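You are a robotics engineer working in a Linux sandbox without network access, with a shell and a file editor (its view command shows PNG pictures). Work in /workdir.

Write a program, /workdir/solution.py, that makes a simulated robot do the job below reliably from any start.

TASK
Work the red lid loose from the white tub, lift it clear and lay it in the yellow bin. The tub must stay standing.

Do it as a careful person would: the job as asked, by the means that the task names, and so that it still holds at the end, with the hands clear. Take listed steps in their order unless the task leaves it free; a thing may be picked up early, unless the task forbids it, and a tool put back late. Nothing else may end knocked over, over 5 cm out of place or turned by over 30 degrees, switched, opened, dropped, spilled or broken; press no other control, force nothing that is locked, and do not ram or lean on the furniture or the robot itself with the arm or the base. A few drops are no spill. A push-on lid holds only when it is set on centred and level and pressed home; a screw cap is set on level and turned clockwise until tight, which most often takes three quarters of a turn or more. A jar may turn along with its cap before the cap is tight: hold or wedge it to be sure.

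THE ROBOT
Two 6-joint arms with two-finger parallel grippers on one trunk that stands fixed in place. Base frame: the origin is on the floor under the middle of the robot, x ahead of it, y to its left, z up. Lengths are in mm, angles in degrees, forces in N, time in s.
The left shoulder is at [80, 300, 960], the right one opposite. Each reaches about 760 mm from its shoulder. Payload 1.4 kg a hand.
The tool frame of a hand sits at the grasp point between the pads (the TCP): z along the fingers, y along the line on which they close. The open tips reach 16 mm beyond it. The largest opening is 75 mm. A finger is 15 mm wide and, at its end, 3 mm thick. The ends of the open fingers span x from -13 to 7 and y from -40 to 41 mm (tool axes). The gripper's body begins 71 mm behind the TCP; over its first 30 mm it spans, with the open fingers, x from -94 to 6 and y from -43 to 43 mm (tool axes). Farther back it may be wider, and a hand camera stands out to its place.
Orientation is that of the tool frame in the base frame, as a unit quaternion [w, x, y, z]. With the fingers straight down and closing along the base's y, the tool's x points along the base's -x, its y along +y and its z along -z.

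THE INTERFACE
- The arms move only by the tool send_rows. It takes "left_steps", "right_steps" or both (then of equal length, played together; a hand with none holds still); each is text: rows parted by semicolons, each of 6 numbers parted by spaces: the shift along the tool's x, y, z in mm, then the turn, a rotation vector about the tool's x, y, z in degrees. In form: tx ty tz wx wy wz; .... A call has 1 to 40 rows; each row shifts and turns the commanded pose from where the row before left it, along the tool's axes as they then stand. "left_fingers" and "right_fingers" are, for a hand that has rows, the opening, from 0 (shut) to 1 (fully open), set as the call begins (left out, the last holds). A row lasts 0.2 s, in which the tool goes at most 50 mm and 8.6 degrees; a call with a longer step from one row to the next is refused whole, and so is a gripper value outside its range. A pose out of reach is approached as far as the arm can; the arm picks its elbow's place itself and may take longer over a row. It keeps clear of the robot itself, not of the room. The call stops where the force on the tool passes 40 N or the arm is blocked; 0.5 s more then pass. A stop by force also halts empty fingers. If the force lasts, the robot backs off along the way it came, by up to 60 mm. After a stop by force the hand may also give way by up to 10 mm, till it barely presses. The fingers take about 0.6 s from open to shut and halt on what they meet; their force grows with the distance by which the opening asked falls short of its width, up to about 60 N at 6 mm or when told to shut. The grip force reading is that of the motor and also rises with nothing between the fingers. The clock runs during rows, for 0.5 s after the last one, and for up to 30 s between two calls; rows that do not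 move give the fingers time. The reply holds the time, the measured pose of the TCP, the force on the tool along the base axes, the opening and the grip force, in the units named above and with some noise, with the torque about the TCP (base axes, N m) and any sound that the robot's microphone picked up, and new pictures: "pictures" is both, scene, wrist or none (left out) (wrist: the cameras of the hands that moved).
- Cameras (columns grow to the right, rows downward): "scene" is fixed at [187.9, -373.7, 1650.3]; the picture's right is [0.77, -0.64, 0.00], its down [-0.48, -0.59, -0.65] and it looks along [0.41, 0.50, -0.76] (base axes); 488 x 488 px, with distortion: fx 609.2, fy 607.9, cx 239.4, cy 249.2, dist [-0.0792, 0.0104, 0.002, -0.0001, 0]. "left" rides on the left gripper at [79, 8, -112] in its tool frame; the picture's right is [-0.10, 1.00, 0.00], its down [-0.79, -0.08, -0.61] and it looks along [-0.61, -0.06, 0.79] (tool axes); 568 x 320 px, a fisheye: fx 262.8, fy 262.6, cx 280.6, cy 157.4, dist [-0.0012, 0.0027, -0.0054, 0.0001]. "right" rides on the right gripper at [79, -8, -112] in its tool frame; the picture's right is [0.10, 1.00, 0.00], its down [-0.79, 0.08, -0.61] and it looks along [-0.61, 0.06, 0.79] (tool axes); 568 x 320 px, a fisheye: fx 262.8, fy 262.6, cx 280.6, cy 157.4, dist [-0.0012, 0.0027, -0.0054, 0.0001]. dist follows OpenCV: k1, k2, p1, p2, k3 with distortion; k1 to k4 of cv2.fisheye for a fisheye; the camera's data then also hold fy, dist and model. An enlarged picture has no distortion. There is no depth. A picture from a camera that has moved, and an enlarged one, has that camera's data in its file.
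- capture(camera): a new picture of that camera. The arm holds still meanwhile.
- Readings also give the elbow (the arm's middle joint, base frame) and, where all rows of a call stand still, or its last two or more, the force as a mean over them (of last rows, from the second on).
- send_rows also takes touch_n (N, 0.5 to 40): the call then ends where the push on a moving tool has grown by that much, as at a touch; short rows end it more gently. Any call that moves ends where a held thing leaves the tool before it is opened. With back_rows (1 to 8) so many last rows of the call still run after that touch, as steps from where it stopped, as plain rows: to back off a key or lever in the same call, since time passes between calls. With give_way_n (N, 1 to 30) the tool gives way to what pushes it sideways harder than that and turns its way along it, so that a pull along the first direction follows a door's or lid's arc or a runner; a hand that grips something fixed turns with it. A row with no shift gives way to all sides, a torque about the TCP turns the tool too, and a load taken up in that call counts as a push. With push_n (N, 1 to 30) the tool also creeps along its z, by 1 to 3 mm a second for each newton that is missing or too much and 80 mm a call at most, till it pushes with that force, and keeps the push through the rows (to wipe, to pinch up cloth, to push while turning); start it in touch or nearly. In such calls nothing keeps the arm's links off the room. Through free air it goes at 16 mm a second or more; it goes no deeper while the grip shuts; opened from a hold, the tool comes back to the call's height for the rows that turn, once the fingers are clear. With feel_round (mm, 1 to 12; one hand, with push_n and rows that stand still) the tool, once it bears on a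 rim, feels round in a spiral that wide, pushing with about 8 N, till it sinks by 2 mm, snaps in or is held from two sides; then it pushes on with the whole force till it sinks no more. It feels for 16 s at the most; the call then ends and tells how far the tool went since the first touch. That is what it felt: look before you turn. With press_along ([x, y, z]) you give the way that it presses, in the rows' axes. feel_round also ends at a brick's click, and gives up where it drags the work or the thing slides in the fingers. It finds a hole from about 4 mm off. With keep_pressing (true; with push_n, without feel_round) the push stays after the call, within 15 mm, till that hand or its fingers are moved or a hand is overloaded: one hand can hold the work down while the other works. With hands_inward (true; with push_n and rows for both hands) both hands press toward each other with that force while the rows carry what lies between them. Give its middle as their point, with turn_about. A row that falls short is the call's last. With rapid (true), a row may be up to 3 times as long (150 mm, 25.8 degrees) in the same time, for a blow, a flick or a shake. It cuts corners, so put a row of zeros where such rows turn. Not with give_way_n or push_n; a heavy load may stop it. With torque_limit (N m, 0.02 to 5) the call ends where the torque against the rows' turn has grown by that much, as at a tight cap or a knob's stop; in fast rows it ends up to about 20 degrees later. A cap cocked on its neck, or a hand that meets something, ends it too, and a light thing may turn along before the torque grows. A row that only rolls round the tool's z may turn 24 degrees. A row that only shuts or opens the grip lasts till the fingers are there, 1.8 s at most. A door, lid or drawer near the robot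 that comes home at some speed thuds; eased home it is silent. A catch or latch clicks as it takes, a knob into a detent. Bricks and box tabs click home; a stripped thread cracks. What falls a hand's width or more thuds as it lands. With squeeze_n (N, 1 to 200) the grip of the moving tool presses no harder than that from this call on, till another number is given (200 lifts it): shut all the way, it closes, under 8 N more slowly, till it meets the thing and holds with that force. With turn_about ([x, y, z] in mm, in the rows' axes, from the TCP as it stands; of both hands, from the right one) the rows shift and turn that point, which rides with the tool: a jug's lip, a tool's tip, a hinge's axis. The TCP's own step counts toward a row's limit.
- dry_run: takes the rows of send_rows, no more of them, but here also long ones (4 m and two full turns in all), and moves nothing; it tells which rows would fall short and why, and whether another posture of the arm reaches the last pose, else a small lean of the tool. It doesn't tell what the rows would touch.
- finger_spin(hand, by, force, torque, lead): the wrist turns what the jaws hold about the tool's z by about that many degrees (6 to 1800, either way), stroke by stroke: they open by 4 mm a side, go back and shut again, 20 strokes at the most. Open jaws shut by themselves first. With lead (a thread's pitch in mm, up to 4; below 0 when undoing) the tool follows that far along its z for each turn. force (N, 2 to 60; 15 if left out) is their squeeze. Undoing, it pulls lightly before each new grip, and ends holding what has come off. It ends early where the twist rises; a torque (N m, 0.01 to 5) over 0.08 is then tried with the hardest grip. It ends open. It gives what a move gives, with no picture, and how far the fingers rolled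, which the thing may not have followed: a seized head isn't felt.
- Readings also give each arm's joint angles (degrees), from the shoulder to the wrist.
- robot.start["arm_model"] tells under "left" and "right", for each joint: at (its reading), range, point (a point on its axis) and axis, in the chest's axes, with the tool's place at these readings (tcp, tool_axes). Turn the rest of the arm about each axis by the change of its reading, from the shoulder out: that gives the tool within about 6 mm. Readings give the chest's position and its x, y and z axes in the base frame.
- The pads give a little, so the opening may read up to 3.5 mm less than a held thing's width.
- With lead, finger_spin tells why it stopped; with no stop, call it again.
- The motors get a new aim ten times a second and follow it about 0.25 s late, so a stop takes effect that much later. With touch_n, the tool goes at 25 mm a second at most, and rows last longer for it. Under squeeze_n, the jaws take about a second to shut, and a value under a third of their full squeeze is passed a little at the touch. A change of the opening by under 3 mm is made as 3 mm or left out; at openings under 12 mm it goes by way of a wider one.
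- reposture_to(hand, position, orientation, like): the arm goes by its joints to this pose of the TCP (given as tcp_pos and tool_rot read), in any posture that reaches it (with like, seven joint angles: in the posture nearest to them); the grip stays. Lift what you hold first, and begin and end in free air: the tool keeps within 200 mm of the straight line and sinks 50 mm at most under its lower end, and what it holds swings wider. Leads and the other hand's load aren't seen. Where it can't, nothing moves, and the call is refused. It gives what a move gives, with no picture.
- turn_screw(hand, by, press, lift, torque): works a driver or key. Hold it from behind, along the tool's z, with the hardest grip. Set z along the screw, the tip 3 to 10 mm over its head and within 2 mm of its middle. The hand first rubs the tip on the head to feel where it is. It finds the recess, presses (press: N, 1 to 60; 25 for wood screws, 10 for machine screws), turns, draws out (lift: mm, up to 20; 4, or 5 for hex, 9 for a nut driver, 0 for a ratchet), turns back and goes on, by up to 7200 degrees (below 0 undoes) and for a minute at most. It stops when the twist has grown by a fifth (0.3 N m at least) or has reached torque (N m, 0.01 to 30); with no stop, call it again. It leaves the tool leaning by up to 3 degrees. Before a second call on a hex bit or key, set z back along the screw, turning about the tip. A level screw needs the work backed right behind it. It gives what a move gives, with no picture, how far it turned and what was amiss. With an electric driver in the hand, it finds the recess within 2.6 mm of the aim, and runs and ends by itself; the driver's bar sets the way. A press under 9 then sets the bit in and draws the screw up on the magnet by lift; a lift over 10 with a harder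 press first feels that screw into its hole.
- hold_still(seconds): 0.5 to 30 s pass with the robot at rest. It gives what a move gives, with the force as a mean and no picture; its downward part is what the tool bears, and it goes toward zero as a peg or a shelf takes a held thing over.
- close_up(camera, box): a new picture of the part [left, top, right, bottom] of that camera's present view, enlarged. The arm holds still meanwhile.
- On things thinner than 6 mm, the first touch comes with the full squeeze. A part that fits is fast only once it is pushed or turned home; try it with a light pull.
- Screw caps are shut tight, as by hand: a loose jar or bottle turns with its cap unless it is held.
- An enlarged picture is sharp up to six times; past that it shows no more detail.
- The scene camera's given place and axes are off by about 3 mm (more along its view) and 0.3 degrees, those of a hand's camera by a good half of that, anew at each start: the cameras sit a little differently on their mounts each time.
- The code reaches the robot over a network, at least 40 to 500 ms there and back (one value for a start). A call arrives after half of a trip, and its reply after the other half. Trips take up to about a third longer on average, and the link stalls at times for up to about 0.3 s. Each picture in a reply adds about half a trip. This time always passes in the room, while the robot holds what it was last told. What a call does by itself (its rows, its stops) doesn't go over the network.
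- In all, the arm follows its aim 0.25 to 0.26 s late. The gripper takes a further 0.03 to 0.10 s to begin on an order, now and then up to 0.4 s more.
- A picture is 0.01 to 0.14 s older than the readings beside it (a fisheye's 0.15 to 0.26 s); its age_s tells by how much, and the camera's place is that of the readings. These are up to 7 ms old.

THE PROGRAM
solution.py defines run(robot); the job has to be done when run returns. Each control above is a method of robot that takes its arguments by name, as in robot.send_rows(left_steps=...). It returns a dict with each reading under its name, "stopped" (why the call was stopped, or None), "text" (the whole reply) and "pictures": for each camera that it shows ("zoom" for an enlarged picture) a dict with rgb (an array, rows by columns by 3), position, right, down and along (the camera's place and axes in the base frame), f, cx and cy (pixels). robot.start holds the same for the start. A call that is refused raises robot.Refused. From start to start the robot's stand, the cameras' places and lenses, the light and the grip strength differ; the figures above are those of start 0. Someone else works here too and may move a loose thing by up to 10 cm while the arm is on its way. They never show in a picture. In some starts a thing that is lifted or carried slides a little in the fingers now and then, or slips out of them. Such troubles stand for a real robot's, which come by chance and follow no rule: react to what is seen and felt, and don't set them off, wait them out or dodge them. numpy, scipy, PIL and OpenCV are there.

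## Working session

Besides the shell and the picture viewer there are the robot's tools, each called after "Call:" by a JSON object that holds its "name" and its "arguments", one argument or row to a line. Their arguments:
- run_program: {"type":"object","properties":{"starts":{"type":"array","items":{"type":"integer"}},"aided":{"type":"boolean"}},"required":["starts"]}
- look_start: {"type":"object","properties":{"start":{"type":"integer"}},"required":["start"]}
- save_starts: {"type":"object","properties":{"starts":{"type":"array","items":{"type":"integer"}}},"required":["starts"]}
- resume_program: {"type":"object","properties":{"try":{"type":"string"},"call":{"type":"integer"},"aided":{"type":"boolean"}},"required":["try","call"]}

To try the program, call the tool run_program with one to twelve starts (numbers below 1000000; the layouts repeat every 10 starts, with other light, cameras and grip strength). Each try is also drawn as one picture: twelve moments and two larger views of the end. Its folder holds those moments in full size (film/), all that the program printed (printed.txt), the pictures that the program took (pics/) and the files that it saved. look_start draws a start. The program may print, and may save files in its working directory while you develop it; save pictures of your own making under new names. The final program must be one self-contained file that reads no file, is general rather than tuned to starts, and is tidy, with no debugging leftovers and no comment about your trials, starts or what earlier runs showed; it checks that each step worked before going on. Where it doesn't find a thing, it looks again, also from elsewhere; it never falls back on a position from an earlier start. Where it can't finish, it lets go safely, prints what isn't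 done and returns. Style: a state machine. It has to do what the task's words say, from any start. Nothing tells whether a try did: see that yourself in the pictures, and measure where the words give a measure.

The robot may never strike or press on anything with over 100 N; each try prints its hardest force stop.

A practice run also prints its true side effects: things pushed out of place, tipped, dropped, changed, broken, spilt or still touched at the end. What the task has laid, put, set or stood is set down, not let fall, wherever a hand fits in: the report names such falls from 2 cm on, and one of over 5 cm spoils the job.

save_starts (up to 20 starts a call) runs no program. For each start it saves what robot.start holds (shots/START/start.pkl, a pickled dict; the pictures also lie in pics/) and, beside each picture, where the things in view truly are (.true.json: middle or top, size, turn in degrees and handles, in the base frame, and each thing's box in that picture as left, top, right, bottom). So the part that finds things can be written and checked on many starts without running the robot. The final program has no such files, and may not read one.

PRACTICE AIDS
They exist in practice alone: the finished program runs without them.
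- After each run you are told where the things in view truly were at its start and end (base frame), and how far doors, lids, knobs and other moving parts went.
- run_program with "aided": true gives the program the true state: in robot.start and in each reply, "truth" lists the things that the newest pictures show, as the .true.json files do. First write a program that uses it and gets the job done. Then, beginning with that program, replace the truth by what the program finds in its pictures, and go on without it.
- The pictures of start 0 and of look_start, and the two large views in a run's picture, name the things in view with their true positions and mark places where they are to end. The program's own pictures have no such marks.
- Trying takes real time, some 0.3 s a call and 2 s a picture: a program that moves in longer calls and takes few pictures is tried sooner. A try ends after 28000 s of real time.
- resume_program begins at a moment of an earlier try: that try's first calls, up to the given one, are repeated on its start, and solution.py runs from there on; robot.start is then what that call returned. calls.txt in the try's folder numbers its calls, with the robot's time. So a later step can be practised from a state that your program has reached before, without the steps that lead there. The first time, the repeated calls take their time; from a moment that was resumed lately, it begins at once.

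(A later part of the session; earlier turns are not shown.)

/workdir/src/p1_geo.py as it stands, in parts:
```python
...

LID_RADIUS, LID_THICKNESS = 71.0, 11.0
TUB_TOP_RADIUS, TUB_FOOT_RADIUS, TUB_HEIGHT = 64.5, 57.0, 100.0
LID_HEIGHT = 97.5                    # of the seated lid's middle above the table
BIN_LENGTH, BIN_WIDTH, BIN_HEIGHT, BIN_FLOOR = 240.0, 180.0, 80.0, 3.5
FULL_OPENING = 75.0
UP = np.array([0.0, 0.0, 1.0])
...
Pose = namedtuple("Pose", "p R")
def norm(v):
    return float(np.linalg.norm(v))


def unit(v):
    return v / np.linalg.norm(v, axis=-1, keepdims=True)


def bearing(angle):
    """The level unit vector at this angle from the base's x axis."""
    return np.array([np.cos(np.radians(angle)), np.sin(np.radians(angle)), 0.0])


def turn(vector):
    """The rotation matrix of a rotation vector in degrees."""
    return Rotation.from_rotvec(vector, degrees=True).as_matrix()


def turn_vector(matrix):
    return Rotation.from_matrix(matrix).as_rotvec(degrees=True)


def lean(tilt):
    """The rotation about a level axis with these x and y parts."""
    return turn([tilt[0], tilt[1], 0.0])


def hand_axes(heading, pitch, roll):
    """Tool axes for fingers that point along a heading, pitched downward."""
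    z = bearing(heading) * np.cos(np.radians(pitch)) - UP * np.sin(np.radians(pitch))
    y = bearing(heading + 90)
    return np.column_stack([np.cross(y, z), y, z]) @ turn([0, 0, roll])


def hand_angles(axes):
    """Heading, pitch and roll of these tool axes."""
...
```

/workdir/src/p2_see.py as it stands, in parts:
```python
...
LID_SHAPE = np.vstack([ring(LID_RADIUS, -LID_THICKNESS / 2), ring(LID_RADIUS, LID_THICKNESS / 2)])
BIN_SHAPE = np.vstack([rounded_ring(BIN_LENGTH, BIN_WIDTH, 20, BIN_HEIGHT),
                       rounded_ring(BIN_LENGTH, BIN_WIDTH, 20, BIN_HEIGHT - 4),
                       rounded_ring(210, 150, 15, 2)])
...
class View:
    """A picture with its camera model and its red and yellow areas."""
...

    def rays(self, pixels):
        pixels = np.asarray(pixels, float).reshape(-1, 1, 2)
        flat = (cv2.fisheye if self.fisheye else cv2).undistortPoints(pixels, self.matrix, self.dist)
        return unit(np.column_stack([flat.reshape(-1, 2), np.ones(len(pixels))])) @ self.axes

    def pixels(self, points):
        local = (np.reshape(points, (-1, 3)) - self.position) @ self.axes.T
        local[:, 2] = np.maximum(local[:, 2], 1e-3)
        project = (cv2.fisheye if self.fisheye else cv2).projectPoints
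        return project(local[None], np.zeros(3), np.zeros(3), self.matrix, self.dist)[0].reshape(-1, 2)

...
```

View /workdir/view/w.png

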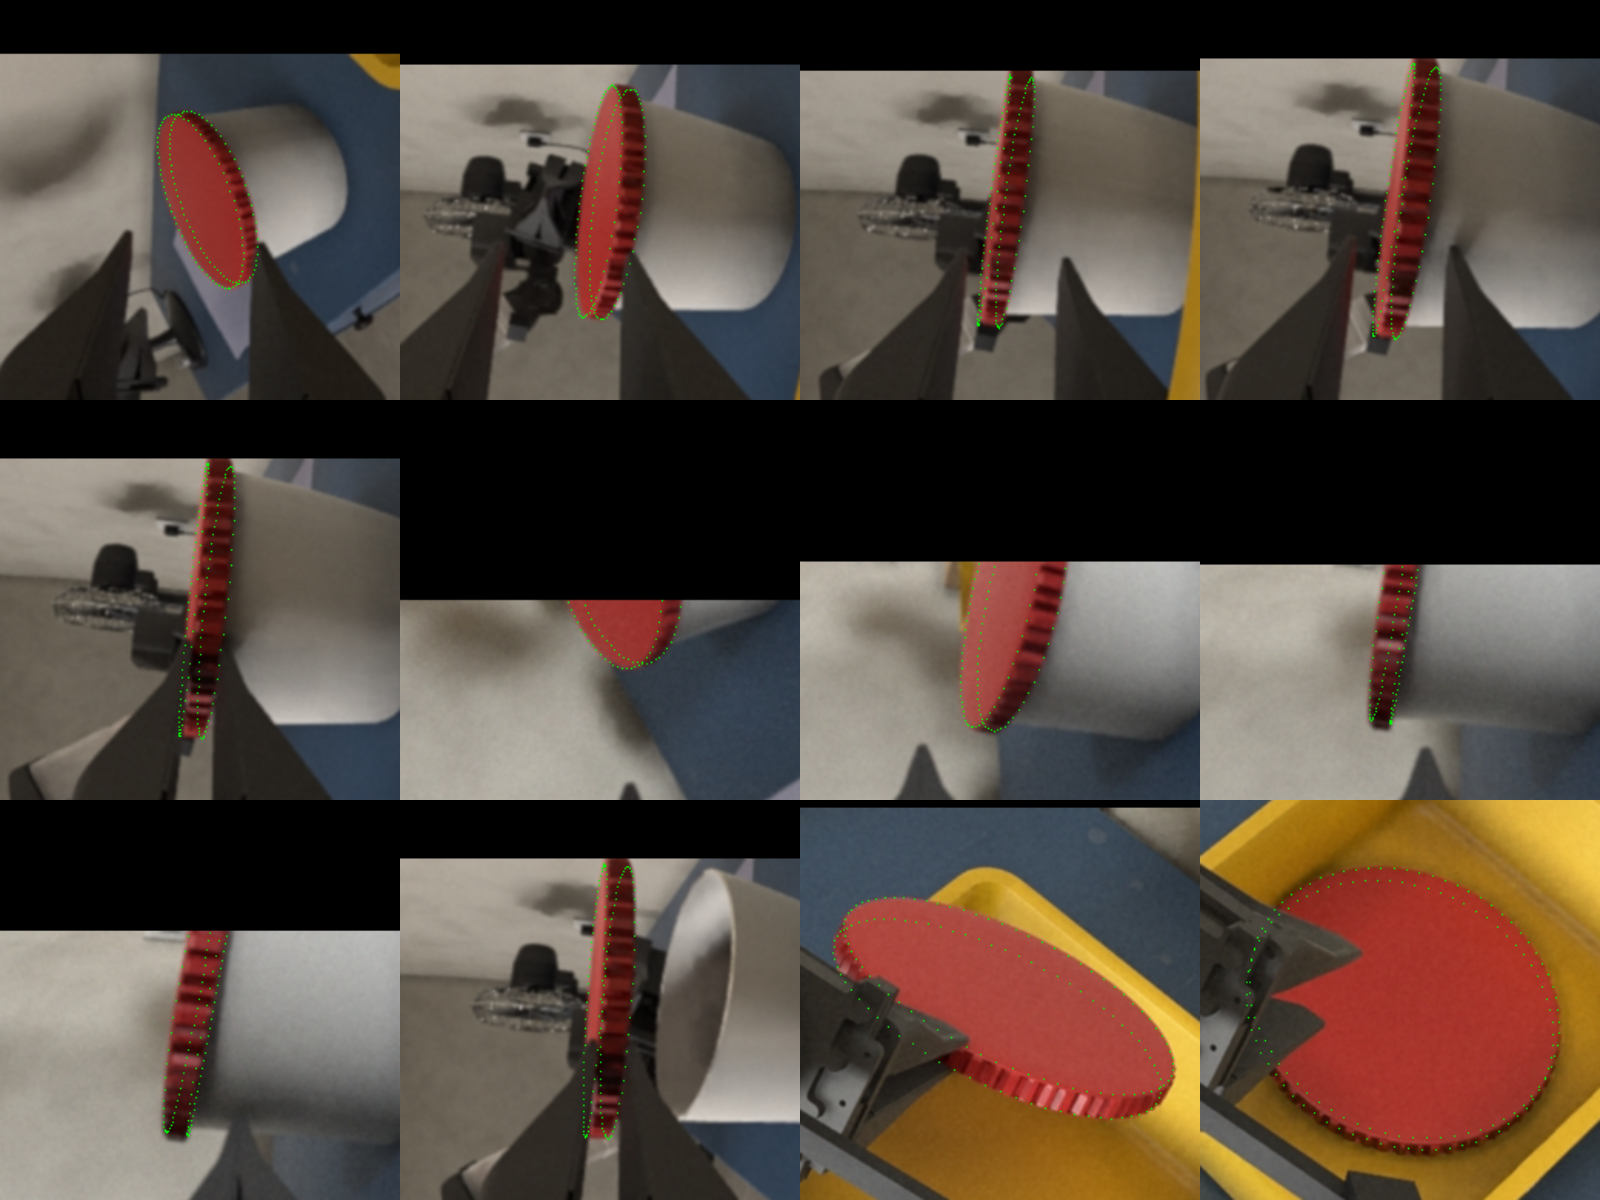

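```bash
cd /workdir/src; python3 - <<'EOF'
s=open('p1_geo.py').read()
s=s.replace("LID_RADIUS, LID_THICKNESS = 71.0, 11.0","LID_RADIUS, LID_THICKNESS = 71.0, 10.3")
s=s.replace("= 240.0, 180.0, 80.0, 3.5","= 250.0, 190.0, 80.0, 3.5")
s=s.replace('''def lean(tilt):
    """The rotation about a level axis with these x and y parts."""
    return turn([tilt[0], tilt[1], 0.0])


''','')
open('p1_geo.py','w').write(s)
s=open('p2_see.py').read()
s=s.replace("BIN_WIDTH, 20, BIN_HEIGHT)","BIN_WIDTH, 21, BIN_HEIGHT)").replace("BIN_WIDTH, 20, BIN_HEIGHT - 4)","BIN_WIDTH, 21, BIN_HEIGHT - 3)")
s=s.replace('''    def rays(self, pixels):''','''    def turn_about(self, point, rotation):
        self.position = point + rotation @ (self.position - point)
        self.axes = self.axes @ rotation.T

    def rays(self, pixels):''')
open('p2_see.py','w').write(s)
EOF
cat > p3_arm.py <<'EOF'

# ------------------------------------------------------------------ motion

JOINTS = [0, 1, 3, 4, 5, 6]          # the third entry of the readings is no joint
STIFFNESS = np.array([80.0, 80.0, 80.0, 10.0, 10.0, 10.0])    # N m per radian


class Trouble(Exception):
    """A step did not work out; the hands let go and the job is taken up afresh."""


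def path(start, end, count):
    """Poses along a straight line, with heading, pitch and roll changing evenly."""
    first, last = hand_angles(start.R), hand_angles(end.R)
    shares = np.arange(1, count) / count
    return [Pose(start.p + s * (end.p - start.p), hand_axes(*(first + s * (last - first))))
            for s in shares] + [end]


def rows_text(poses):
    rows = [np.r_[a.R.T @ (b.p - a.p), turn_vector(a.R.T @ b.R)] for a, b in zip(poses, poses[1:])]
    return "; ".join(" ".join(f"{value:.3f}" for value in row) for row in rows)


class Arm:
    """One arm: its kinematics, its readings and the pose it was last told."""

    def __init__(self, name, start):
        model = start["arm_model"][name]
        chest, chest_axes = np.array(start["chest position"]), np.array(start["chest axes"])
        self.name = name
        self.side = 1 if name == "left" else -1
        self.zero = np.array(model["at"])[JOINTS]
        self.low, self.high = np.array(model["range"])[JOINTS].T
        self.pivots = chest + np.array(model["point"])[JOINTS] @ chest_axes
        self.axles = unit(np.array(model["axis"])[JOINTS] @ chest_axes)
        self.tool = Pose(chest + np.array(model["tcp"]) @ chest_axes,
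                         Rotation.from_matrix((np.array(model["tool_axes"]) @ chest_axes).T).as_matrix())
        self.skew = np.eye(3)        # turns the hand's true axes into those that are read
        self.read(start)
        self.command = self.reading

    def read(self, reply):
        if self.name + "_tcp_pos" in reply:
            w, x, y, z = reply[self.name + "_tool_rot"]
            self.reading = Pose(np.array(reply[self.name + "_tcp_pos"], float),
                                Rotation.from_quat([x, y, z, w]).as_matrix())
            self.joints = np.array(reply[self.name + "_joint angles"], float)[JOINTS]
            self.width = reply[self.name + "_width"]

    @property
    def pose(self):
        return Pose(self.reading.p, self.skew.T @ self.reading.R)

    def forward(self, joints):
        """The tool's pose and its Jacobian (m and radians) at these joint angles."""
        R, shift, axles, pivots = np.eye(3), np.zeros(3), [], []
        for axle, pivot, angle in zip(self.axles, self.pivots, np.radians(joints - self.zero)):
            axles.append(R @ axle)
            pivots.append(R @ pivot + shift)
            R = R @ cv2.Rodrigues(axle * angle)[0]
            shift = pivots[-1] - R @ pivot
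        p = R @ self.tool.p + shift
        return Pose(p, R @ self.tool.R), np.hstack([np.cross(axles, p - np.array(pivots)) / 1000, axles]).T

    def inverse(self, pose, joints, margin=3.0):
        """Joint angles for the pose, near the given ones, or None where it is out of reach."""
        for _ in range(40):
            at, jacobian = self.forward(joints)
            error = np.r_[(pose.p - at.p) / 1000, 0.2 * np.radians(turn_vector(pose.R @ at.R.T))]
            if norm(error) < 1e-4:
                return joints
            jacobian[3:] *= 0.2
            step = np.degrees(jacobian.T @ np.linalg.solve(jacobian @ jacobian.T + 1e-5 * np.eye(6), error))
            joints = np.clip(joints + step * min(1, 20 / np.abs(step).max()), self.low + margin, self.high - margin)
        return None

    def pushing(self, joints, force):
        """The joint command with which the soft arm pushes with this force at its fingertips."""
        at, jacobian = self.forward(joints)
        wrench = np.r_[force, np.cross(at.R[:, 2] * 0.016, force)]
        return joints + np.degrees(jacobian.T @ wrench / STIFFNESS)

    def aim(self, pose):
        """The command for a true pose."""
        return Pose(pose.p, self.skew @ pose.R)

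    def aim_ahead(self, pose):
        """The same, led by as much as the arm now trails its command."""
        lead, twist = self.command.p - self.reading.p, turn_vector(self.command.R @ self.reading.R.T)
        return Pose(pose.p + lead * min(1, 25 / max(norm(lead), 1)),
                    turn(twist * min(1, 5 / max(norm(twist), 1))) @ self.skew @ pose.R)


class Rig:
    """The robot's calls, in terms of poses."""

    def __init__(self, robot):
        self.robot = robot
        self.left, self.right = Arm("left", robot.start), Arm("right", robot.start)
        self.arms = (self.left, self.right)
        self.popped = False

    def note(self, reply):
        for arm in self.arms:
            arm.read(reply)
        self.popped |= any(line.startswith("heard") and "pop" in line for line in reply["text"].splitlines())
        return reply

    def send(self, commands, step=30.0, swing=6.0, wait=0, widths=None, **options):
        """Runs the arms to these commands, by at most step mm and swing degrees a row."""
        count = 1
        for arm, goal in commands.items():
            angles = norm(hand_angles(goal.R) - hand_angles(arm.command.R))
            count = max(count, int(np.ceil(max(norm(goal.p - arm.command.p) / step, angles / swing))))
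        poses = {arm: path(arm.command, goal, count) + [goal] * wait for arm, goal in commands.items()}
        options.update({arm.name + "_fingers": width / FULL_OPENING for arm, width in (widths or {}).items()})
        for first in range(0, count + wait, 40):
            for arm in commands:
                part = poses[arm][first:first + 40]
                options[arm.name + "_steps"] = rows_text([arm.command] + part)
                arm.command = part[-1]
            reply = self.note(self.robot.send_rows(**options))
            if reply["stopped"] or "out of reach" in reply["text"]:
                for arm in commands:
                    arm.command = arm.reading
                raise Trouble(f"a move ended early ({reply['stopped'] or 'out of reach'})")

    def move(self, poses, **options):
        self.send({arm: arm.aim(pose) for arm, pose in poses.items()}, **options)

    def creep(self, arm, pose, stride=6.0, tolerance=1.2):
        """Goes to the pose in short moves, each making up for the lag of the one before."""
        start = arm.pose
        for waypoint in path(start, pose, max(1, int(np.ceil(norm(pose.p - start.p) / stride)))):
            self.send({arm: arm.aim_ahead(waypoint)}, step=max(4.0, stride / 2), swing=3)
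        for _ in range(5):
            if norm(pose.p - arm.pose.p) < tolerance:
                break
            self.send({arm: arm.aim_ahead(pose)}, step=4, swing=3)

    def grip(self, arm, width, wait=3, **options):
        self.send({arm: arm.command}, widths={arm: width}, wait=wait, **options)

    def hand_view(self, arm):
        view = View(self.note(self.robot.capture(camera=arm.name))["pictures"][arm.name])
        view.turn_about(arm.reading.p, arm.skew.T)
        return view

    def scene_view(self):
        return View(self.note(self.robot.capture(camera="scene"))["pictures"]["scene"])

EOF
cat > p4_plan.py <<'EOF'

# ---------------------------------------------------------------- planning

TIP_CORNER = np.array([-4.0, 0.0, 16.0])     # where a fingertip meets the tub's wall (tool axes)
PINCH_OPENING = 32.0
PRY_DEPTH = 19.0                     # of the prying tips below the lid's middle
PRY_LEAN = 9.0                       # the lower finger leads the upper one toward the tub by this angle
PRY_PITCH = -2.0
BRACE_FORCES = (20.0, 24.0, 27.0)


def hand_balls(arm):
    """Balls (x, y, z, radius in tool axes) that stand for the fingers' roots, hand, wrist and camera."""
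    balls = [(x, y, z, 12) for x in (-82, -57, -31, -6) for y in (-31, 31) for z in (-81, -93)]
    balls += [(x, y, z, 10) for y in (-22, 22) for x, z in ((-3, -35), (-25, -35), (-3, -58), (-45, -58))]
    balls += [(-44, 0, z, 36) for z in (-125, -165, -205, -245)]
    balls += [(x, 8 * arm.side, -112, r) for x, r in ((20, 8), (45, 8), (79, 16))]
    return np.array(balls, float)


def bin_clearance(arm, pose, bin_pose):
    """The least gap between the hand and the bin, taken as a solid block."""
    balls = hand_balls(arm)
    local = (pose.p + balls[:, :3] @ pose.R.T - bin_pose.p) @ bin_pose.R
    outside = np.abs(local[:, :2]) - (np.array([BIN_LENGTH, BIN_WIDTH]) / 2 - 20)
    beside = np.linalg.norm(np.maximum(outside, 0), axis=1) - 20
    above = local[:, 2] - BIN_HEIGHT
    gaps = np.where((beside > 0) & (above > 0), np.hypot(beside, above), np.maximum(beside, above))
    return float(np.min(gaps - balls[:, 3]))


class Approach(namedtuple("Approach", "R inward depth")):
    """How a hand meets the tub: its axes, the bearing from its tips to the tub's axis,
    and the depth of its tips below the lid's middle."""

    def at(self, lid, gap, rise=0.0):
        """The hand's pose with its tips this far from the tub's wall."""
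        tips = lid - bearing(self.inward) * (TUB_TOP_RADIUS - 1.2 + gap) + UP * (rise - self.depth)
        return Pose(tips - self.R @ TIP_CORNER, self.R)

    def lookout(self, lid):
        return self.at(lid, 40, self.depth + 38)


def pinch_approach(heading, slant):
    return Approach(hand_axes(heading, 0, -90), heading + slant, 0.0)


def pry_approach(heading, slant):
    wanted = np.sin(np.radians(PRY_LEAN)) + np.sin(np.radians(PRY_PITCH)) * np.cos(np.radians(slant))
    roll = np.degrees(np.arcsin(wanted / np.sin(np.radians(slant))))
    return Approach(hand_axes(heading, PRY_PITCH, 90 + roll), heading - slant, PRY_DEPTH)


def can_work(arm, approach, lid):
    """Whether the arm reaches every pose of the approach, and the command for its hardest push."""
    heading = hand_angles(approach.R)[0]
    joints = np.array([0, 60, 70, -60, 90 + heading, 90 * arm.side], float)
    for pose in (approach.lookout(lid), approach.at(lid, 20), approach.at(lid, 0, 40), approach.at(lid, -12)):
        joints = arm.inverse(arm.aim(pose), joints, margin=5)
        if joints is None:
            return False
    loaded = arm.pushing(joints, bearing(approach.inward) * BRACE_FORCES[0])
    return bool(np.all((loaded > arm.low + 3) & (loaded < arm.high - 3)))

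EOF
cat > /workdir/dev/tv.py <<'EOF'
import sys,json,pickle,glob,time
exec(''.join(open(f).read() for f in sorted(glob.glob('/workdir/src/p[1-4]*.py'))))
np.set_printoptions(precision=1,suppress=True,linewidth=200)
def load(f):
    d=json.load(open(f[:-4]+'.json')); d['rgb']=cv2.imread(f)[...,::-1].copy(); return d
def shot(s,cam='scene'):
    p=pickle.load(open(f'/workdir/shots/{s}/start.pkl','rb'))['pictures'][cam]
    t={x['name']:x for x in json.load(open(f'/workdir/shots/{s}/pics/000_{cam}.true.json'))['things']}
    return p,t
def draw(v,pts,im=None,col=(0,255,0)):
    if im is None: im=np.ascontiguousarray(v.rgb[...,::-1].clip(0,255).astype(np.uint8))
    for u in v.pixels(pts):
        if abs(u).max()<5000: cv2.circle(im,(int(round(u[0])),int(round(u[1]))),0,col,1)
    return im
S0=pickle.load(open('/workdir/shots/0/start.pkl','rb'))
L,Rr=Arm('left',S0),Arm('right',S0)
EOF
cat > /workdir/dev/t5.py <<'EOF'
exec(open('/workdir/dev/tv.py').read())
for T in [(600,100),(650,150),(650,50),(650,100)]:
    lid=np.array([*T,897.5]); B=Pose(np.array([T[0]+40,T[1]-270,800.]),np.eye(3))
    print(T)
    for sl in (20,30,40):
        o=''
        for h in range(10,75,5):
            a=pinch_approach(h,sl); ok=can_work(Rr,a,lid)
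            o+=f" {h}:{'%3.0f'%min(bin_clearance(Rr,a.at(lid,g),B) for g in(0,20)) if ok else '  -'}"
        print(' R',sl,o)
    for sl in (20,30,40):
        o=''
        for h in range(-80,-20,5):
            a=pry_approach(h,sl); ok=can_work(L,a,lid)
            o+=f" {h}:{'ok' if ok else ' -'}"
        print(' L',sl,o, hand_angles(a.R), a.R[:,1]@bearing(a.inward), a.R[2,1])
a=pry_approach(-55,30); j=L.inverse(a.at(lid,0),np.array([0,60,70,-60,35,90.])); print(j, L.pushing(j,bearing(a.inward)*20))
a=pinch_approach(40,30); j=Rr.inverse(a.at(lid,0),np.array([0,60,70,-60,130,-90.])); print(j, Rr.pushing(j,bearing(a.inward)*20))
EOF
time python3 /workdir/dev/t5.py
```

```text
(600, 100)
 R 20  10: 85 15: 68 20: 51 25: 35 30: 21 35: 11 40: 10 45: 10 50: 10 55:  2 60:-12 65:-18 70:-22
 R 30  10: 75 15: 58 20: 42 25: 27 30: 14 35: 10 40: 10 45: 10 50:  5 55: -7 60:-14 65:-18 70:-21
 R 40  10: 65 15: 49 20: 33 25: 19 30: 10 35: 10 40: 10 45: 10 50: -2 55: -8 60:-17 65:-18 70:-18
 L 20  -80: - -75: - -70: - -65: - -60: - -55: - -50: - -45: - -40: - -35: - -30: - -25: - [-25.   -2.  111.2] 0.09306268620855916 0.9318048315090288
 L 30  -80: - -75: - -70: - -65: - -60: - -55: - -50: - -45: - -40: - -35: - -30: - -25: - [-25.   -2.  104.6] 0.09696548904714085 0.967028000387079
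 L 40  -80: - -75: - -70: - -65:ok -60: - -55: - -50: - -45: - -40: - -35: - -30: - -25: - [-25.   -2.  101.6] 0.10351522543728615 0.9788347999943726
(650, 150)
 R 20  10: 85 15: 68 20: 51 25: 35 30: 21 35: 11 40: 10 45: 10 50: 10 55:  2 60:-12 65:-18 70:-22
 R 30  10: 75 15: 58 20: 42 25: 27 30: 14 35: 10 40: 10 45: 10 50:  5 55: -7 60:-14 65:-18 70:-21
 R 40  10: 65 15: 49 20: 33 25: 19 30: 10 35: 10 40: 10 45: 10 50: -2 55: -8 60:-17 65:-18 70:-18
 L 20  -80: - -75: - -70: - -65: - -60: - -55: - -50: - -45: - -40: - -35: - -30: - -25: - [-25.   -2.  111.2] 0.09306268620855916 0.9318048315090288
 L 30  -80: - -75: - -70: - -65: - -60:ok -55:ok -50:ok -45: - -40: - -35: - -30: - -25: - [-25.   -2.  104.6] 0.09696548904714085 0.967028000387079
 L 40  -80: - -75: - -70: - -65: - -60:ok -55:ok -50:ok -45:ok -40: - -35: - -30: - -25: - [-25.   -2.  101.6] 0.10351522543728615 0.9788347999943726
(650, 50)
 R 20  10: 85 15: 68 20: 51 25: 35 30: 21 35: 11 40: 10 45: 10 50: 10 55:  2 60:-12 65:-18 70:-22
 R 30  10: 75 15: 58 20: 42 25: 27 30: 14 35: 10 40: 10 45: 10 50:  5 55: -7 60:-14 65:-18 70:-21
 R 40  10: 65 15: 49 20: 33 25: 19 30: 10 35: 10 40: 10 45: 10 50: -2 55: -8 60:-17 65:-18 70:-18
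 L 20  -80: - -75: - -70: - -65: - -60: - -55: - -50: - -45: - -40: - -35: - -30: - -25: - [-25.   -2.  111.2] 0.09306268620855916 0.9318048315090288
 L 30  -80: - -75: - -70:ok -65:ok -60:ok -55:ok -50:ok -45: - -40: - -35: - -30: - -25: - [-25.   -2.  104.6] 0.09696548904714085 0.967028000387079
 L 40  -80: - -75: - -70:ok -65:ok -60:ok -55:ok -50:ok -45:ok -40: - -35: - -30: - -25: - [-25.   -2.  101.6] 0.10351522543728615 0.9788347999943726
(650, 100)
 R 20  10: 85 15: 68 20: 51 25: 35 30: 21 35: 11 40: 10 45: 10 50: 10 55:  2 60:-12 65:-18 70:-22
 R 30  10: 75 15: 58 20: 42 25: 27 30: 14 35: 10 40: 10 45: 10 50:  5 55: -7 60:-14 65:-18 70:-21
 R 40  10: 65 15: 49 20: 33 25: 19 30: 10 35: 10 40: 10 45: 10 50: -2 55: -8 60:-17 65:-18 70:-18
 L 20  -80: - -75: - -70: - -65: - -60: - -55: - -50: - -45: - -40: - -35: - -30: - -25: - [-25.   -2.  111.2] 0.09306268620855916 0.9318048315090288
 L 30  -80: - -75: - -70: - -65:ok -60:ok -55:ok -50:ok -45: - -40: - -35: - -30: - -25: - [-25.   -2.  104.6] 0.09696548904714085 0.967028000387079
 L 40  -80: - -75: - -70: - -65:ok -60:ok -55:ok -50:ok -45:ok -40: - -35: - -30: - -25: - [-25.   -2.  101.6] 0.10351522543728615 0.9788347999943726
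[   1.3   63.   102.5  -78.9   36.3 -101.9] [   9.5   62.9  102.2  -78.6   21.6 -102.4]
[ 32.2  59.   96.5 -65.6  82.2 -90. ] [ 38.3  58.3  94.3 -65.6  67.4 -90. ]
real	0m1.524s
user	0m1.573s
sys	0m0.068s
```

```bash
cd /workdir/src; sed -i 's/PRY_PITCH, 90 + roll/PRY_PITCH, 90 - roll/' p4_plan.py; cat > /workdir/dev/t5.py <<'EOF'
exec(open('/workdir/dev/tv.py').read())
print(L.axles, Rr.axles)
for T in [(560,100),(600,100),(600,200),(650,150),(650,50),(750,100)]:
    lid=np.array([*T,897.5]); B=Pose(np.array([T[0]+40,T[1]-270,800.]),np.eye(3))
    print(T)
    for h in (15,30,45,60):
        a=pinch_approach(h,30); j=Rr.inverse(a.at(lid,0),np.array([0,60,70,-60,90+h,-90.]),-20); 
        if j is not None: print('  R',h,j,Rr.pushing(j,bearing(a.inward)*20),Rr.inverse(a.lookout(lid),j,-20))
    for h in (-75,-65,-55,-45):
        a=pry_approach(h,30); j=L.inverse(a.at(lid,0),np.array([0,60,70,-60,90+h,-90.]),-20)
        if j is not None: print('  L',h,j,L.pushing(j,bearing(a.inward)*20),L.inverse(a.lookout(lid),j,-20))
EOF
time python3 /workdir/dev/t5.py
```

```text
[[ 0.  0. -1.]
 [ 0.  1.  0.]
 [ 0.  1.  0.]
 [ 0.  1.  0.]
 [ 1. -0.  0.]
 [-0.  0.  1.]] [[ 0.  0.  1.]
 [-0.  1.  0.]
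 [-0.  1.  0.]
 [-0.  1.  0.]
 [-1. -0. -0.]
 [ 0. -0. -1.]]
(560, 100)
  R 15 [ 52.2  54.4 108.3 -72.7 127.2 -90. ] [ 53.3  53.5 105.2 -72.7 112.4 -90. ] [ 52.9  42.7 121.1 -73.8 127.9 -90. ]
  R 30 [ 44.8  51.4 116.7 -78.1 104.8 -90. ] [ 48.2  50.5 113.6 -78.1  90.  -90. ] [ 43.2  39.7 128.6 -78.3 103.2 -90. ]
  R 45 [ 36.1  50.8 118.2 -79.1  81.1 -90. ] [ 41.6  50.1 115.7 -79.1  66.3 -90. ] [ 32.3  39.9 127.9 -77.8  77.3 -90. ]
  R 60 [ 28.   52.8 112.7 -75.5  58.  -90. ] [ 35.2  52.4 111.2 -75.5  43.2 -90. ] [ 23.   43.5 119.  -72.6  53.  -90. ]
  L -75 [ -3.6  59.3 107.9 -87.3  11.5 -65.5] [  4.1  59.7 108.9 -87.6  -2.9 -64.7] [ -8.5  52.2 105.7 -85.1   6.8 -58.3]
  L -65 [ -1.8  54.6 119.6 -89.2  23.3 -70.7] [  5.7  54.7 120.  -89.3   8.7 -69.9] [ -7.5  43.9 120.5 -81.   17.6 -69.1]
  L -55 [  1.5  51.8 129.  -94.1  36.6 -72.7] [  8.5  51.6 128.6 -94.1  21.9 -71.9] [ -4.9  38.5 132.5 -85.   30.2 -71.9]
  L -45 [  6.5  50.2 136.2 -99.   51.5 -73.8] [ 12.7  49.8 134.9 -99.   36.8 -73. ] [ -0.3  34.7 142.3 -89.9  44.8 -73.4]
(600, 100)
  R 15 [ 48.3  57.5 100.4 -67.9 123.3 -90. ] [ 49.8  56.6  97.5 -67.9 108.5 -90. ] [ 48.6  45.7 114.  -69.7 123.6 -90. ]
  R 30 [ 41.2  54.4 108.3 -72.7 101.1 -90. ] [ 45.   53.6 105.4 -72.7  86.3 -90. ] [ 39.3  42.9 120.5 -73.5  99.3 -90. ]
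  R 45 [ 33.   54.2 108.8 -73.1  78.  -90. ] [ 39.1  53.6 106.5 -73.1  63.2 -90. ] [ 29.3  43.7 118.6 -72.3  74.3 -90. ]
  R 60 [ 25.6  56.8 102.  -68.9  55.6 -90. ] [ 33.4  56.4 100.7 -68.9  40.8 -90. ] [ 21.   48.1 108.3 -66.5  51.  -90. ]
  L -75 [ -3.3  63.7  95.6 -79.   11.8 -65.8] [  4.9  64.   96.5 -79.3  -2.6 -65. ] [ -7.8  57.3  93.1 -76.    7.5 -59.9]
  L -65 [ -1.6  58.1 108.4 -81.5  23.5 -70.8] [  6.4  58.2 108.8 -81.5   8.9 -70. ] [ -6.8  48.5 109.2 -74.1  18.3 -69.3]
  L -55 [  1.4  54.5 118.5 -86.4  36.4 -72.7] [  8.9  54.3 118.2 -86.4  21.8 -71.9] [ -4.4  42.6 121.9 -78.5  30.7 -72. ]
  L -45 [  5.8  52.2 126.3 -91.1  50.8 -73.7] [ 12.6  51.7 125.1 -91.1  36.1 -73. ] [ -0.2  38.3 132.3 -83.4  44.8 -73.4]
(600, 200)
  R 15 [ 55.4  70.   70.9 -51.  130.4 -90. ] [ 55.8  69.2  68.8 -51.  115.5 -90. ] [ 56.2  57.1  88.4 -55.5 131.2 -90. ]
  R 30 [ 49.6  64.1  84.6 -58.6 109.6 -90. ] [ 52.8  63.2  82.1 -58.7  94.8 -90. ] [ 48.8  51.9  99.8 -61.7 108.8 -90. ]
  R 45 [ 42.7  62.2  88.8 -61.1  87.7 -90. ] [ 48.4  61.5  86.6 -61.1  72.9 -90. ] [ 40.1  51.1 101.6 -62.7  85.1 -90. ]
  R 60 [ 35.8  64.1  84.4 -58.5  65.8 -90. ] [ 43.6  63.6  82.9 -58.5  51.  -90. ] [ 32.   54.6  93.9 -58.5  62.  -90. ]
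  L -65 [-14.5  61.1 103.3 -85.2  10.7 -64.7] [ -6.6  61.4 104.3 -85.6  -3.7 -63.9] [-19.2  54.8 100.5 -84.4   6.1 -56.4]
  L -55 [-12.8  55.8 115.6 -86.7  22.3 -70.5] [ -5.2  56.  116.  -86.7   7.7 -69.7] [-18.3  45.7 116.2 -78.9  16.8 -68.7]
  L -45 [ -9.7  52.6 125.3 -91.4  35.3 -72.5] [ -2.6  52.5 125.  -91.4  20.7 -71.8] [-15.9  40.1 128.6 -82.7  29.2 -71.8]
(650, 150)
  R 15 [ 47.9  68.4  74.6 -53.  122.9 -90. ] [ 49.4  67.5  72.3 -53.  108.1 -90. ] [ 48.1  55.6  91.6 -57.2 123.1 -90. ]
  R 30 [ 41.7  63.9  84.9 -58.8 101.7 -90. ] [ 45.8  63.1  82.5 -58.8  86.9 -90. ] [ 40.2  52.   99.6 -61.6 100.2 -90. ]
  R 45 [ 34.7  63.5  86.  -59.5  79.7 -90. ] [ 41.2  62.8  84.  -59.5  64.9 -90. ] [ 31.6  52.8  97.9 -60.7  76.6 -90. ]
  R 60 [ 28.2  66.9  78.1 -55.   58.2 -90. ] [ 36.7  66.4  77.  -55.   43.4 -90. ] [ 24.2  57.9  86.6 -54.5  54.2 -90. ]
  L -75 [ -8.4  73.8  73.4 -74.2   6.8 -58.5] [  0.3  74.3  74.3 -75.   -7.1 -57.7] [-12.3  74.   62.8 -83.4   3.3 -38.8]
  L -65 [ -7.3  64.8  91.1 -72.4  17.8 -69.1] [  1.3  65.   91.7 -72.5   3.2 -68.3] [-11.8  57.3  90.3 -66.3  13.3 -66.9]
  L -55 [ -5.2  59.5 103.6 -77.2  29.9 -71.9] [  3.1  59.5 103.6 -77.2  15.3 -71.1] [-10.2  49.7 105.7 -70.2  24.8 -71. ]
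  L -45 [ -1.8  56.  113.3 -82.2  43.3 -73.2] [  5.9  55.7 112.5 -82.2  28.6 -72.5] [ -7.2  44.1 118.  -75.4  37.8 -72.8]
(650, 50)
  R 15 [ 39.6  57.6 100.  -67.7 114.6 -90. ] [ 42.1  56.7  97.1 -67.7  99.8 -90. ] [ 39.1  45.9 113.6 -69.4 114.1 -90. ]
  R 30 [ 32.1  55.6 105.2 -70.8  92.1 -90. ] [ 37.   54.8 102.5 -70.8  77.3 -90. ] [ 29.5  44.4 116.9 -71.3  89.5 -90. ]
  R 45 [ 24.3  56.5 102.8 -69.3  69.3 -90. ] [ 31.2  56.  100.9 -69.3  54.5 -90. ] [ 20.2  46.7 111.5 -68.3  65.2 -90. ]
  R 60 [ 17.8  60.6  92.8 -63.4  47.8 -90. ] [ 26.3  60.3  92.  -63.4  33.  -90. ] [ 13.2  52.8  97.8 -60.7  43.2 -90. ]
  L -75 [  2.5  70.1  78.  -64.7  17.6 -69. ] [ 11.6  70.4  78.5 -64.8   3.  -68.3] [ -1.7  63.5  76.7 -58.9  13.4 -66.9]
  L -65 [  4.5  63.8  92.3 -70.2  29.5 -71.8] [ 13.3  63.8  92.3 -70.2  14.9 -71.1] [ -0.2  54.8  94.3 -63.9  24.8 -71. ]
  L -55 [  7.6  59.5 103.1 -75.5  42.6 -73.2] [ 15.7  59.2 102.4 -75.6  28.  -72.4] [  2.5  48.5 107.8 -69.6  37.6 -72.8]
  L -45 [ 11.8  56.7 110.8 -79.9  56.8 -74.1] [ 19.1  56.1 109.4 -80.   42.2 -73.3] [  6.8  43.9 118.1 -74.6  51.8 -73.8]
(750, 100)
  R 15 [ 37.1  77.8  53.8 -41.7 112.1 -90. ] [ 40.1  77.   52.2 -41.7  97.3 -90. ] [ 36.5  62.9  75.9 -48.8 111.5 -90. ]
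  R 30 [ 31.   73.9  62.3 -46.3  91.  -90. ] [ 36.8  73.1  60.6 -46.3  76.2 -90. ] [ 28.9  61.   80.  -51.   88.9 -90. ]
  R 45 [ 24.8  76.   57.7 -43.8  69.8 -90. ] [ 32.9  75.5  56.6 -43.8  54.9 -90. ] [ 21.5  64.6  72.2 -46.8  66.5 -90. ]
  R 60 [ 19.4  87.   34.3 -31.4  49.4 -90. ] [ 29.3  86.7  34.  -31.4  34.6 -90. ] [ 15.7  75.9  48.6 -34.4  45.7 -90. ]
  L -65 [ -1.2  84.4  45.2 -44.6  23.9 -70.8] [  9.   84.5  45.4 -44.6   9.3 -70.1] [ -5.1  77.7  45.7 -39.3  20.  -69.9]
  L -55 [  1.   74.3  67.  -54.7  36.  -72.6] [ 10.7  74.2  66.7 -54.7  21.4 -71.8] [ -3.2  65.2  71.4 -50.4  31.9 -72.2]
  L -45 [  4.1  68.6  80.1 -61.3  49.1 -73.6] [ 13.   68.2  79.2 -61.3  34.5 -72.9] [ -0.2  57.6  87.3 -57.8  44.9 -73.4]
real	0m0.389s
user	0m0.528s
sys	0m0.029s
```

```bash
cat > /workdir/dev/t5.py <<'EOF'
exec(open('/workdir/dev/tv.py').read())
def pry(heading,slant,side,pitch,lean=9):
    wanted=np.sin(np.radians(lean))+np.sin(np.radians(pitch))*np.cos(np.radians(slant))
    roll=np.degrees(np.arcsin(wanted/np.sin(np.radians(slant))))
    return Approach(hand_axes(heading,pitch,side*90-roll),heading-slant,PRY_DEPTH),roll
for T in [(540,100),(570,100),(600,100),(600,200),(650,150),(650,50),(700,100),(750,100),(720,-20)]:
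    lid=np.array([*T,897.5])
    print(T)
    for side in(1,-1):
      for al in (-90,-100):
        o=''
        for h in (-75,-70,-65,-60,-55,-50,-45):
            a,ro=pry(h,h-al,side,0); P=a.at(lid,0)
            j=L.inverse(P,np.array([0,60,70,-60,90+h,-90.*side]),-20)
            if j is None: o+=f" |{h}:          -       "; continue
            q=L.pushing(j,bearing(al-10)*24); b=hand_balls(L)
            o+=f" |{h}: {88+j[3]:3.0f} {q[4]-2:3.0f} j3 {q[2]:3.0f} z{np.min((P.p+b[:,:3]@P.R.T)[:,2]-b[:,3])-800:3.0f}"
        print('  ',side,al,o)
EOF
time python3 /workdir/dev/t5.py
```

```text
(540, 100)
   1 -90  |-75:   9  -6 j3 120 z 19 |-70:   5  -3 j3 124 z 32 |-65:   2   2 j3 128 z 38 |-60:  -1   7 j3 131 z 38 |-55:  -4  13 j3 134 z 37 |-50:  -6  19 j3 136 z 37 |-45:  -8  25 j3 138 z 37
   1 -100  |-75:   9 -10 j3 118 z 38 |-70:   6  -6 j3 122 z 38 |-65:   3  -1 j3 126 z 37 |-60:   0   5 j3 129 z 37 |-55:  -2  11 j3 132 z 37 |-50:  -4  17 j3 134 z 37 |-45:  -6  24 j3 136 z 36
   -1 -90  |-75:  16   1 j3  98 z -5 |-70:  14   4 j3 102 z  3 |-65:  11   7 j3 107 z  9 |-60:   8  11 j3 112 z 13 |-55:   6  14 j3 116 z 15 |-50:   3  18 j3 120 z 17 |-45:   0  23 j3 124 z 19
   -1 -100  |-75:  20  -3 j3  94 z  9 |-70:  17   1 j3  99 z 13 |-65:  14   4 j3 104 z 15 |-60:  11   7 j3 109 z 17 |-55:   8  11 j3 114 z 19 |-50:   5  15 j3 118 z 20 |-45:   3  20 j3 122 z 21
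(570, 100)
   1 -90  |-75:  15  -6 j3 111 z 19 |-70:  11  -2 j3 116 z 32 |-65:   7   2 j3 120 z 38 |-60:   5   7 j3 124 z 38 |-55:   2  13 j3 126 z 37 |-50:  -0  18 j3 129 z 37 |-45:  -2  25 j3 131 z 37
   1 -100  |-75:  15 -10 j3 110 z 38 |-70:  12  -5 j3 114 z 38 |-65:   9  -0 j3 118 z 37 |-60:   6   5 j3 121 z 37 |-55:   4  11 j3 124 z 37 |-50:   2  17 j3 127 z 37 |-45:   0  23 j3 129 z 36
   -1 -90  |-75:  22   1 j3  87 z -5 |-70:  20   5 j3  92 z  3 |-65:  17   8 j3  98 z  9 |-60:  14  11 j3 103 z 13 |-55:  11  15 j3 107 z 15 |-50:   9  19 j3 112 z 17 |-45:   6  23 j3 116 z 19
   -1 -100  |-75:  26  -2 j3  83 z  9 |-70:  23   1 j3  89 z 13 |-65:  20   4 j3  94 z 15 |-60:  17   8 j3 100 z 17 |-55:  14  11 j3 105 z 19 |-50:  11  16 j3 109 z 20 |-45:   8  20 j3 113 z 21
(600, 100)
   1 -90  |-75:  20  -6 j3 102 z 19 |-70:  16  -2 j3 107 z 32 |-65:  13   2 j3 112 z 38 |-60:  10   7 j3 115 z 38 |-55:   8  12 j3 118 z 37 |-50:   6  18 j3 121 z 37 |-45:   4  24 j3 123 z 37
   1 -100  |-75:  20 -10 j3 100 z 38 |-70:  17  -5 j3 105 z 38 |-65:  14  -0 j3 109 z 37 |-60:  12   5 j3 113 z 37 |-55:   9  11 j3 116 z 37 |-50:   7  17 j3 119 z 37 |-45:   6  23 j3 121 z 36
   -1 -90  |-75:  29   2 j3  76 z -5 |-70:  27   5 j3  81 z  3 |-65:  24   8 j3  87 z  9 |-60:  20  12 j3  93 z 13 |-55:  17  15 j3  98 z 15 |-50:  15  19 j3 103 z 17 |-45:  12  23 j3 107 z 19
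   -1 -100  |-75:  34  -2 j3  70 z  9 |-70:  30   1 j3  77 z 13 |-65:  27   4 j3  83 z 15 |-60:  23   8 j3  89 z 17 |-55:  20  12 j3  95 z 19 |-50:  17  16 j3 100 z 20 |-45:  14  20 j3 104 z 21
(600, 200)
   1 -90  |-75:  22 -18 j3  97 z 19 |-70:  19 -15 j3 103 z 32 |-65:  16 -11 j3 108 z 38 |-60:  12  -6 j3 113 z 38 |-55:  10  -1 j3 117 z 37 |-50:   7   4 j3 120 z 37 |-45:   5   9 j3 123 z 37
   1 -100  |-75:  19 -21 j3  95 z 38 |-70:  20 -17 j3 101 z 38 |-65:  17 -13 j3 106 z 37 |-60:  14  -8 j3 110 z 37 |-55:  11  -3 j3 114 z 37 |-50:   9   3 j3 118 z 37 |-45:   6   9 j3 121 z 36
   -1 -90  |-75:  32  -9 j3  67 z -5 |-70:  31  -6 j3  74 z  3 |-65:  28  -3 j3  81 z  9 |-60:  24   0 j3  87 z 13 |-55:  21   3 j3  93 z 15 |-50:  18   7 j3  98 z 17 |-45:  15  11 j3 103 z 19
   -1 -100  |-75:  35 -12 j3  60 z  9 |-70:  35  -9 j3  69 z 13 |-65:  31  -6 j3  76 z 15 |-60:  27  -3 j3  83 z 17 |-55:  24   0 j3  89 z 19 |-50:  20   4 j3  95 z 20 |-45:  17   8 j3 100 z 21
(650, 150)
   1 -90  |-75:  32 -11 j3  83 z 19 |-70:  27  -8 j3  90 z 32 |-65:  23  -3 j3  95 z 38 |-60:  20   1 j3 100 z 38 |-55:  17   6 j3 104 z 37 |-50:  15  11 j3 107 z 37 |-45:  13  17 j3 110 z 37
   1 -100  |-75:  32 -15 j3  80 z 38 |-70:  28 -11 j3  87 z 38 |-65:  25  -6 j3  92 z 37 |-60:  22  -1 j3  97 z 37 |-55:  19   4 j3 101 z 37 |-50:  17  10 j3 104 z 37 |-45:  15  16 j3 107 z 36
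   -1 -90  |-75:  47  -3 j3  44 z -5 |-70:  42   0 j3  54 z  3 |-65:  38   3 j3  63 z  9 |-60:  33   7 j3  71 z 13 |-55:  30  10 j3  78 z 15 |-50:  26  14 j3  84 z 17 |-45:  23  18 j3  90 z 19
   -1 -100  |-75:  57  -6 j3  27 z  9 |-70:  47  -3 j3  46 z 13 |-65:  42  -0 j3  57 z 15 |-60:  37   3 j3  66 z 17 |-55:  33   7 j3  74 z 19 |-50:  29  11 j3  80 z 20 |-45:  25  15 j3  86 z 21
(650, 50)
   1 -90  |-75:  30   0 j3  84 z 19 |-70:  26   4 j3  91 z 32 |-65:  23   8 j3  95 z 38 |-60:  20  13 j3  99 z 38 |-55:  18  19 j3 102 z 37 |-50:  16  24 j3 105 z 37 |-45:  14  30 j3 107 z 37
   1 -100  |-75:  31  -4 j3  82 z 38 |-70:  27   1 j3  88 z 38 |-65:  24   6 j3  92 z 37 |-60:  22  11 j3  96 z 37 |-55:  20  17 j3  99 z 37 |-50:  18  22 j3 102 z 37 |-45:  16  29 j3 104 z 36
   -1 -90  |-75:  43   7 j3  50 z -5 |-70:  39  10 j3  59 z  3 |-65:  35  14 j3  67 z  9 |-60:  32  17 j3  74 z 13 |-55:  28  21 j3  80 z 15 |-50:  25  25 j3  86 z 17 |-45:  22  29 j3  91 z 19
   -1 -100  |-75:  51   3 j3  38 z  9 |-70:  44   7 j3  51 z 13 |-65:  39  10 j3  61 z 15 |-60:  35  14 j3  69 z 17 |-55:  31  18 j3  76 z 19 |-50:  28  22 j3  82 z 20 |-45:  25  26 j3  87 z 21
(700, 100)
   1 -90  |-75:  43  -5 j3  62 z 19 |-70:  37  -2 j3  71 z 32 |-65:  33   3 j3  77 z 38 |-60:  30   7 j3  83 z 38 |-55:  27  12 j3  87 z 37 |-50:  25  18 j3  91 z 37 |-45:  23  23 j3  93 z 37
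   1 -100  |-75:  44  -9 j3  58 z 38 |-70:  39  -5 j3  67 z 38 |-65:  35  -0 j3  73 z 37 |-60:  32   5 j3  79 z 37 |-55:  29  10 j3  83 z 37 |-50:  27  16 j3  87 z 37 |-45:  25  22 j3  90 z 36
   -1 -90  |-75:          -        |-70:          -        |-65:  57   9 j3  26 z  9 |-60:  48  12 j3  45 z 13 |-55:  42  16 j3  56 z 15 |-50:  37  20 j3  64 z 17 |-45:  34  24 j3  71 z 19
   -1 -100  |-75:          -        |-70:          -        |-65:          -        |-60:  54   9 j3  33 z 17 |-55:  46  12 j3  48 z 19 |-50:  41  16 j3  58 z 20 |-45:  37  21 j3  66 z 21
(750, 100)
   1 -90  |-75:          -        |-70:  55  -1 j3  39 z 32 |-65:  48   3 j3  51 z 38 |-60:  43   7 j3  59 z 38 |-55:  39  12 j3  66 z 37 |-50:  36  17 j3  70 z 37 |-45:  34  23 j3  74 z 37
   1 -100  |-75:          -        |-70:  61  -4 j3  25 z 38 |-65:  51   0 j3  43 z 37 |-60:  46   5 j3  53 z 37 |-55:  42  10 j3  60 z 37 |-50:  39  16 j3  66 z 37 |-45:  37  22 j3  70 z 36
   -1 -90  |-75:          -        |-70:          -        |-65:          -        |-60:          -        |-55:          -        |-50:          -        |-45:  51  24 j3  40 z 19
   -1 -100  |-75:          -        |-70:          -        |-65:          -        |-60:          -        |-55:          -        |-50:          -        |-45:  59  21 j3  25 z 21
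(720, -20)
   1 -90  |-75:  52   7 j3  44 z 19 |-70:  45  11 j3  55 z 32 |-65:  41  15 j3  62 z 38 |-60:  38  20 j3  68 z 38 |-55:  35  25 j3  72 z 37 |-50:  33  30 j3  75 z 37 |-45:  32  36 j3  77 z 37
   1 -100  |-75:  55   3 j3  38 z 38 |-70:  48   7 j3  49 z 38 |-65:  44  12 j3  57 z 37 |-60:  41  17 j3  63 z 37 |-55:  38  23 j3  67 z 37 |-50:  36  29 j3  70 z 37 |-45:  35  35 j3  73 z 36
   -1 -90  |-75:          -        |-70:          -        |-65:          -        |-60:          -        |-55:  53  28 j3  35 z 15 |-50:  46  32 j3  47 z 17 |-45:  42  36 j3  56 z 19
   -1 -100  |-75:          -        |-70:          -        |-65:          -        |-60:          -        |-55:          -        |-50:  52  28 j3  38 z 20 |-45:  46  33 j3  49 z 21
real	0m0.799s
user	0m0.907s
sys	0m0.044s
```

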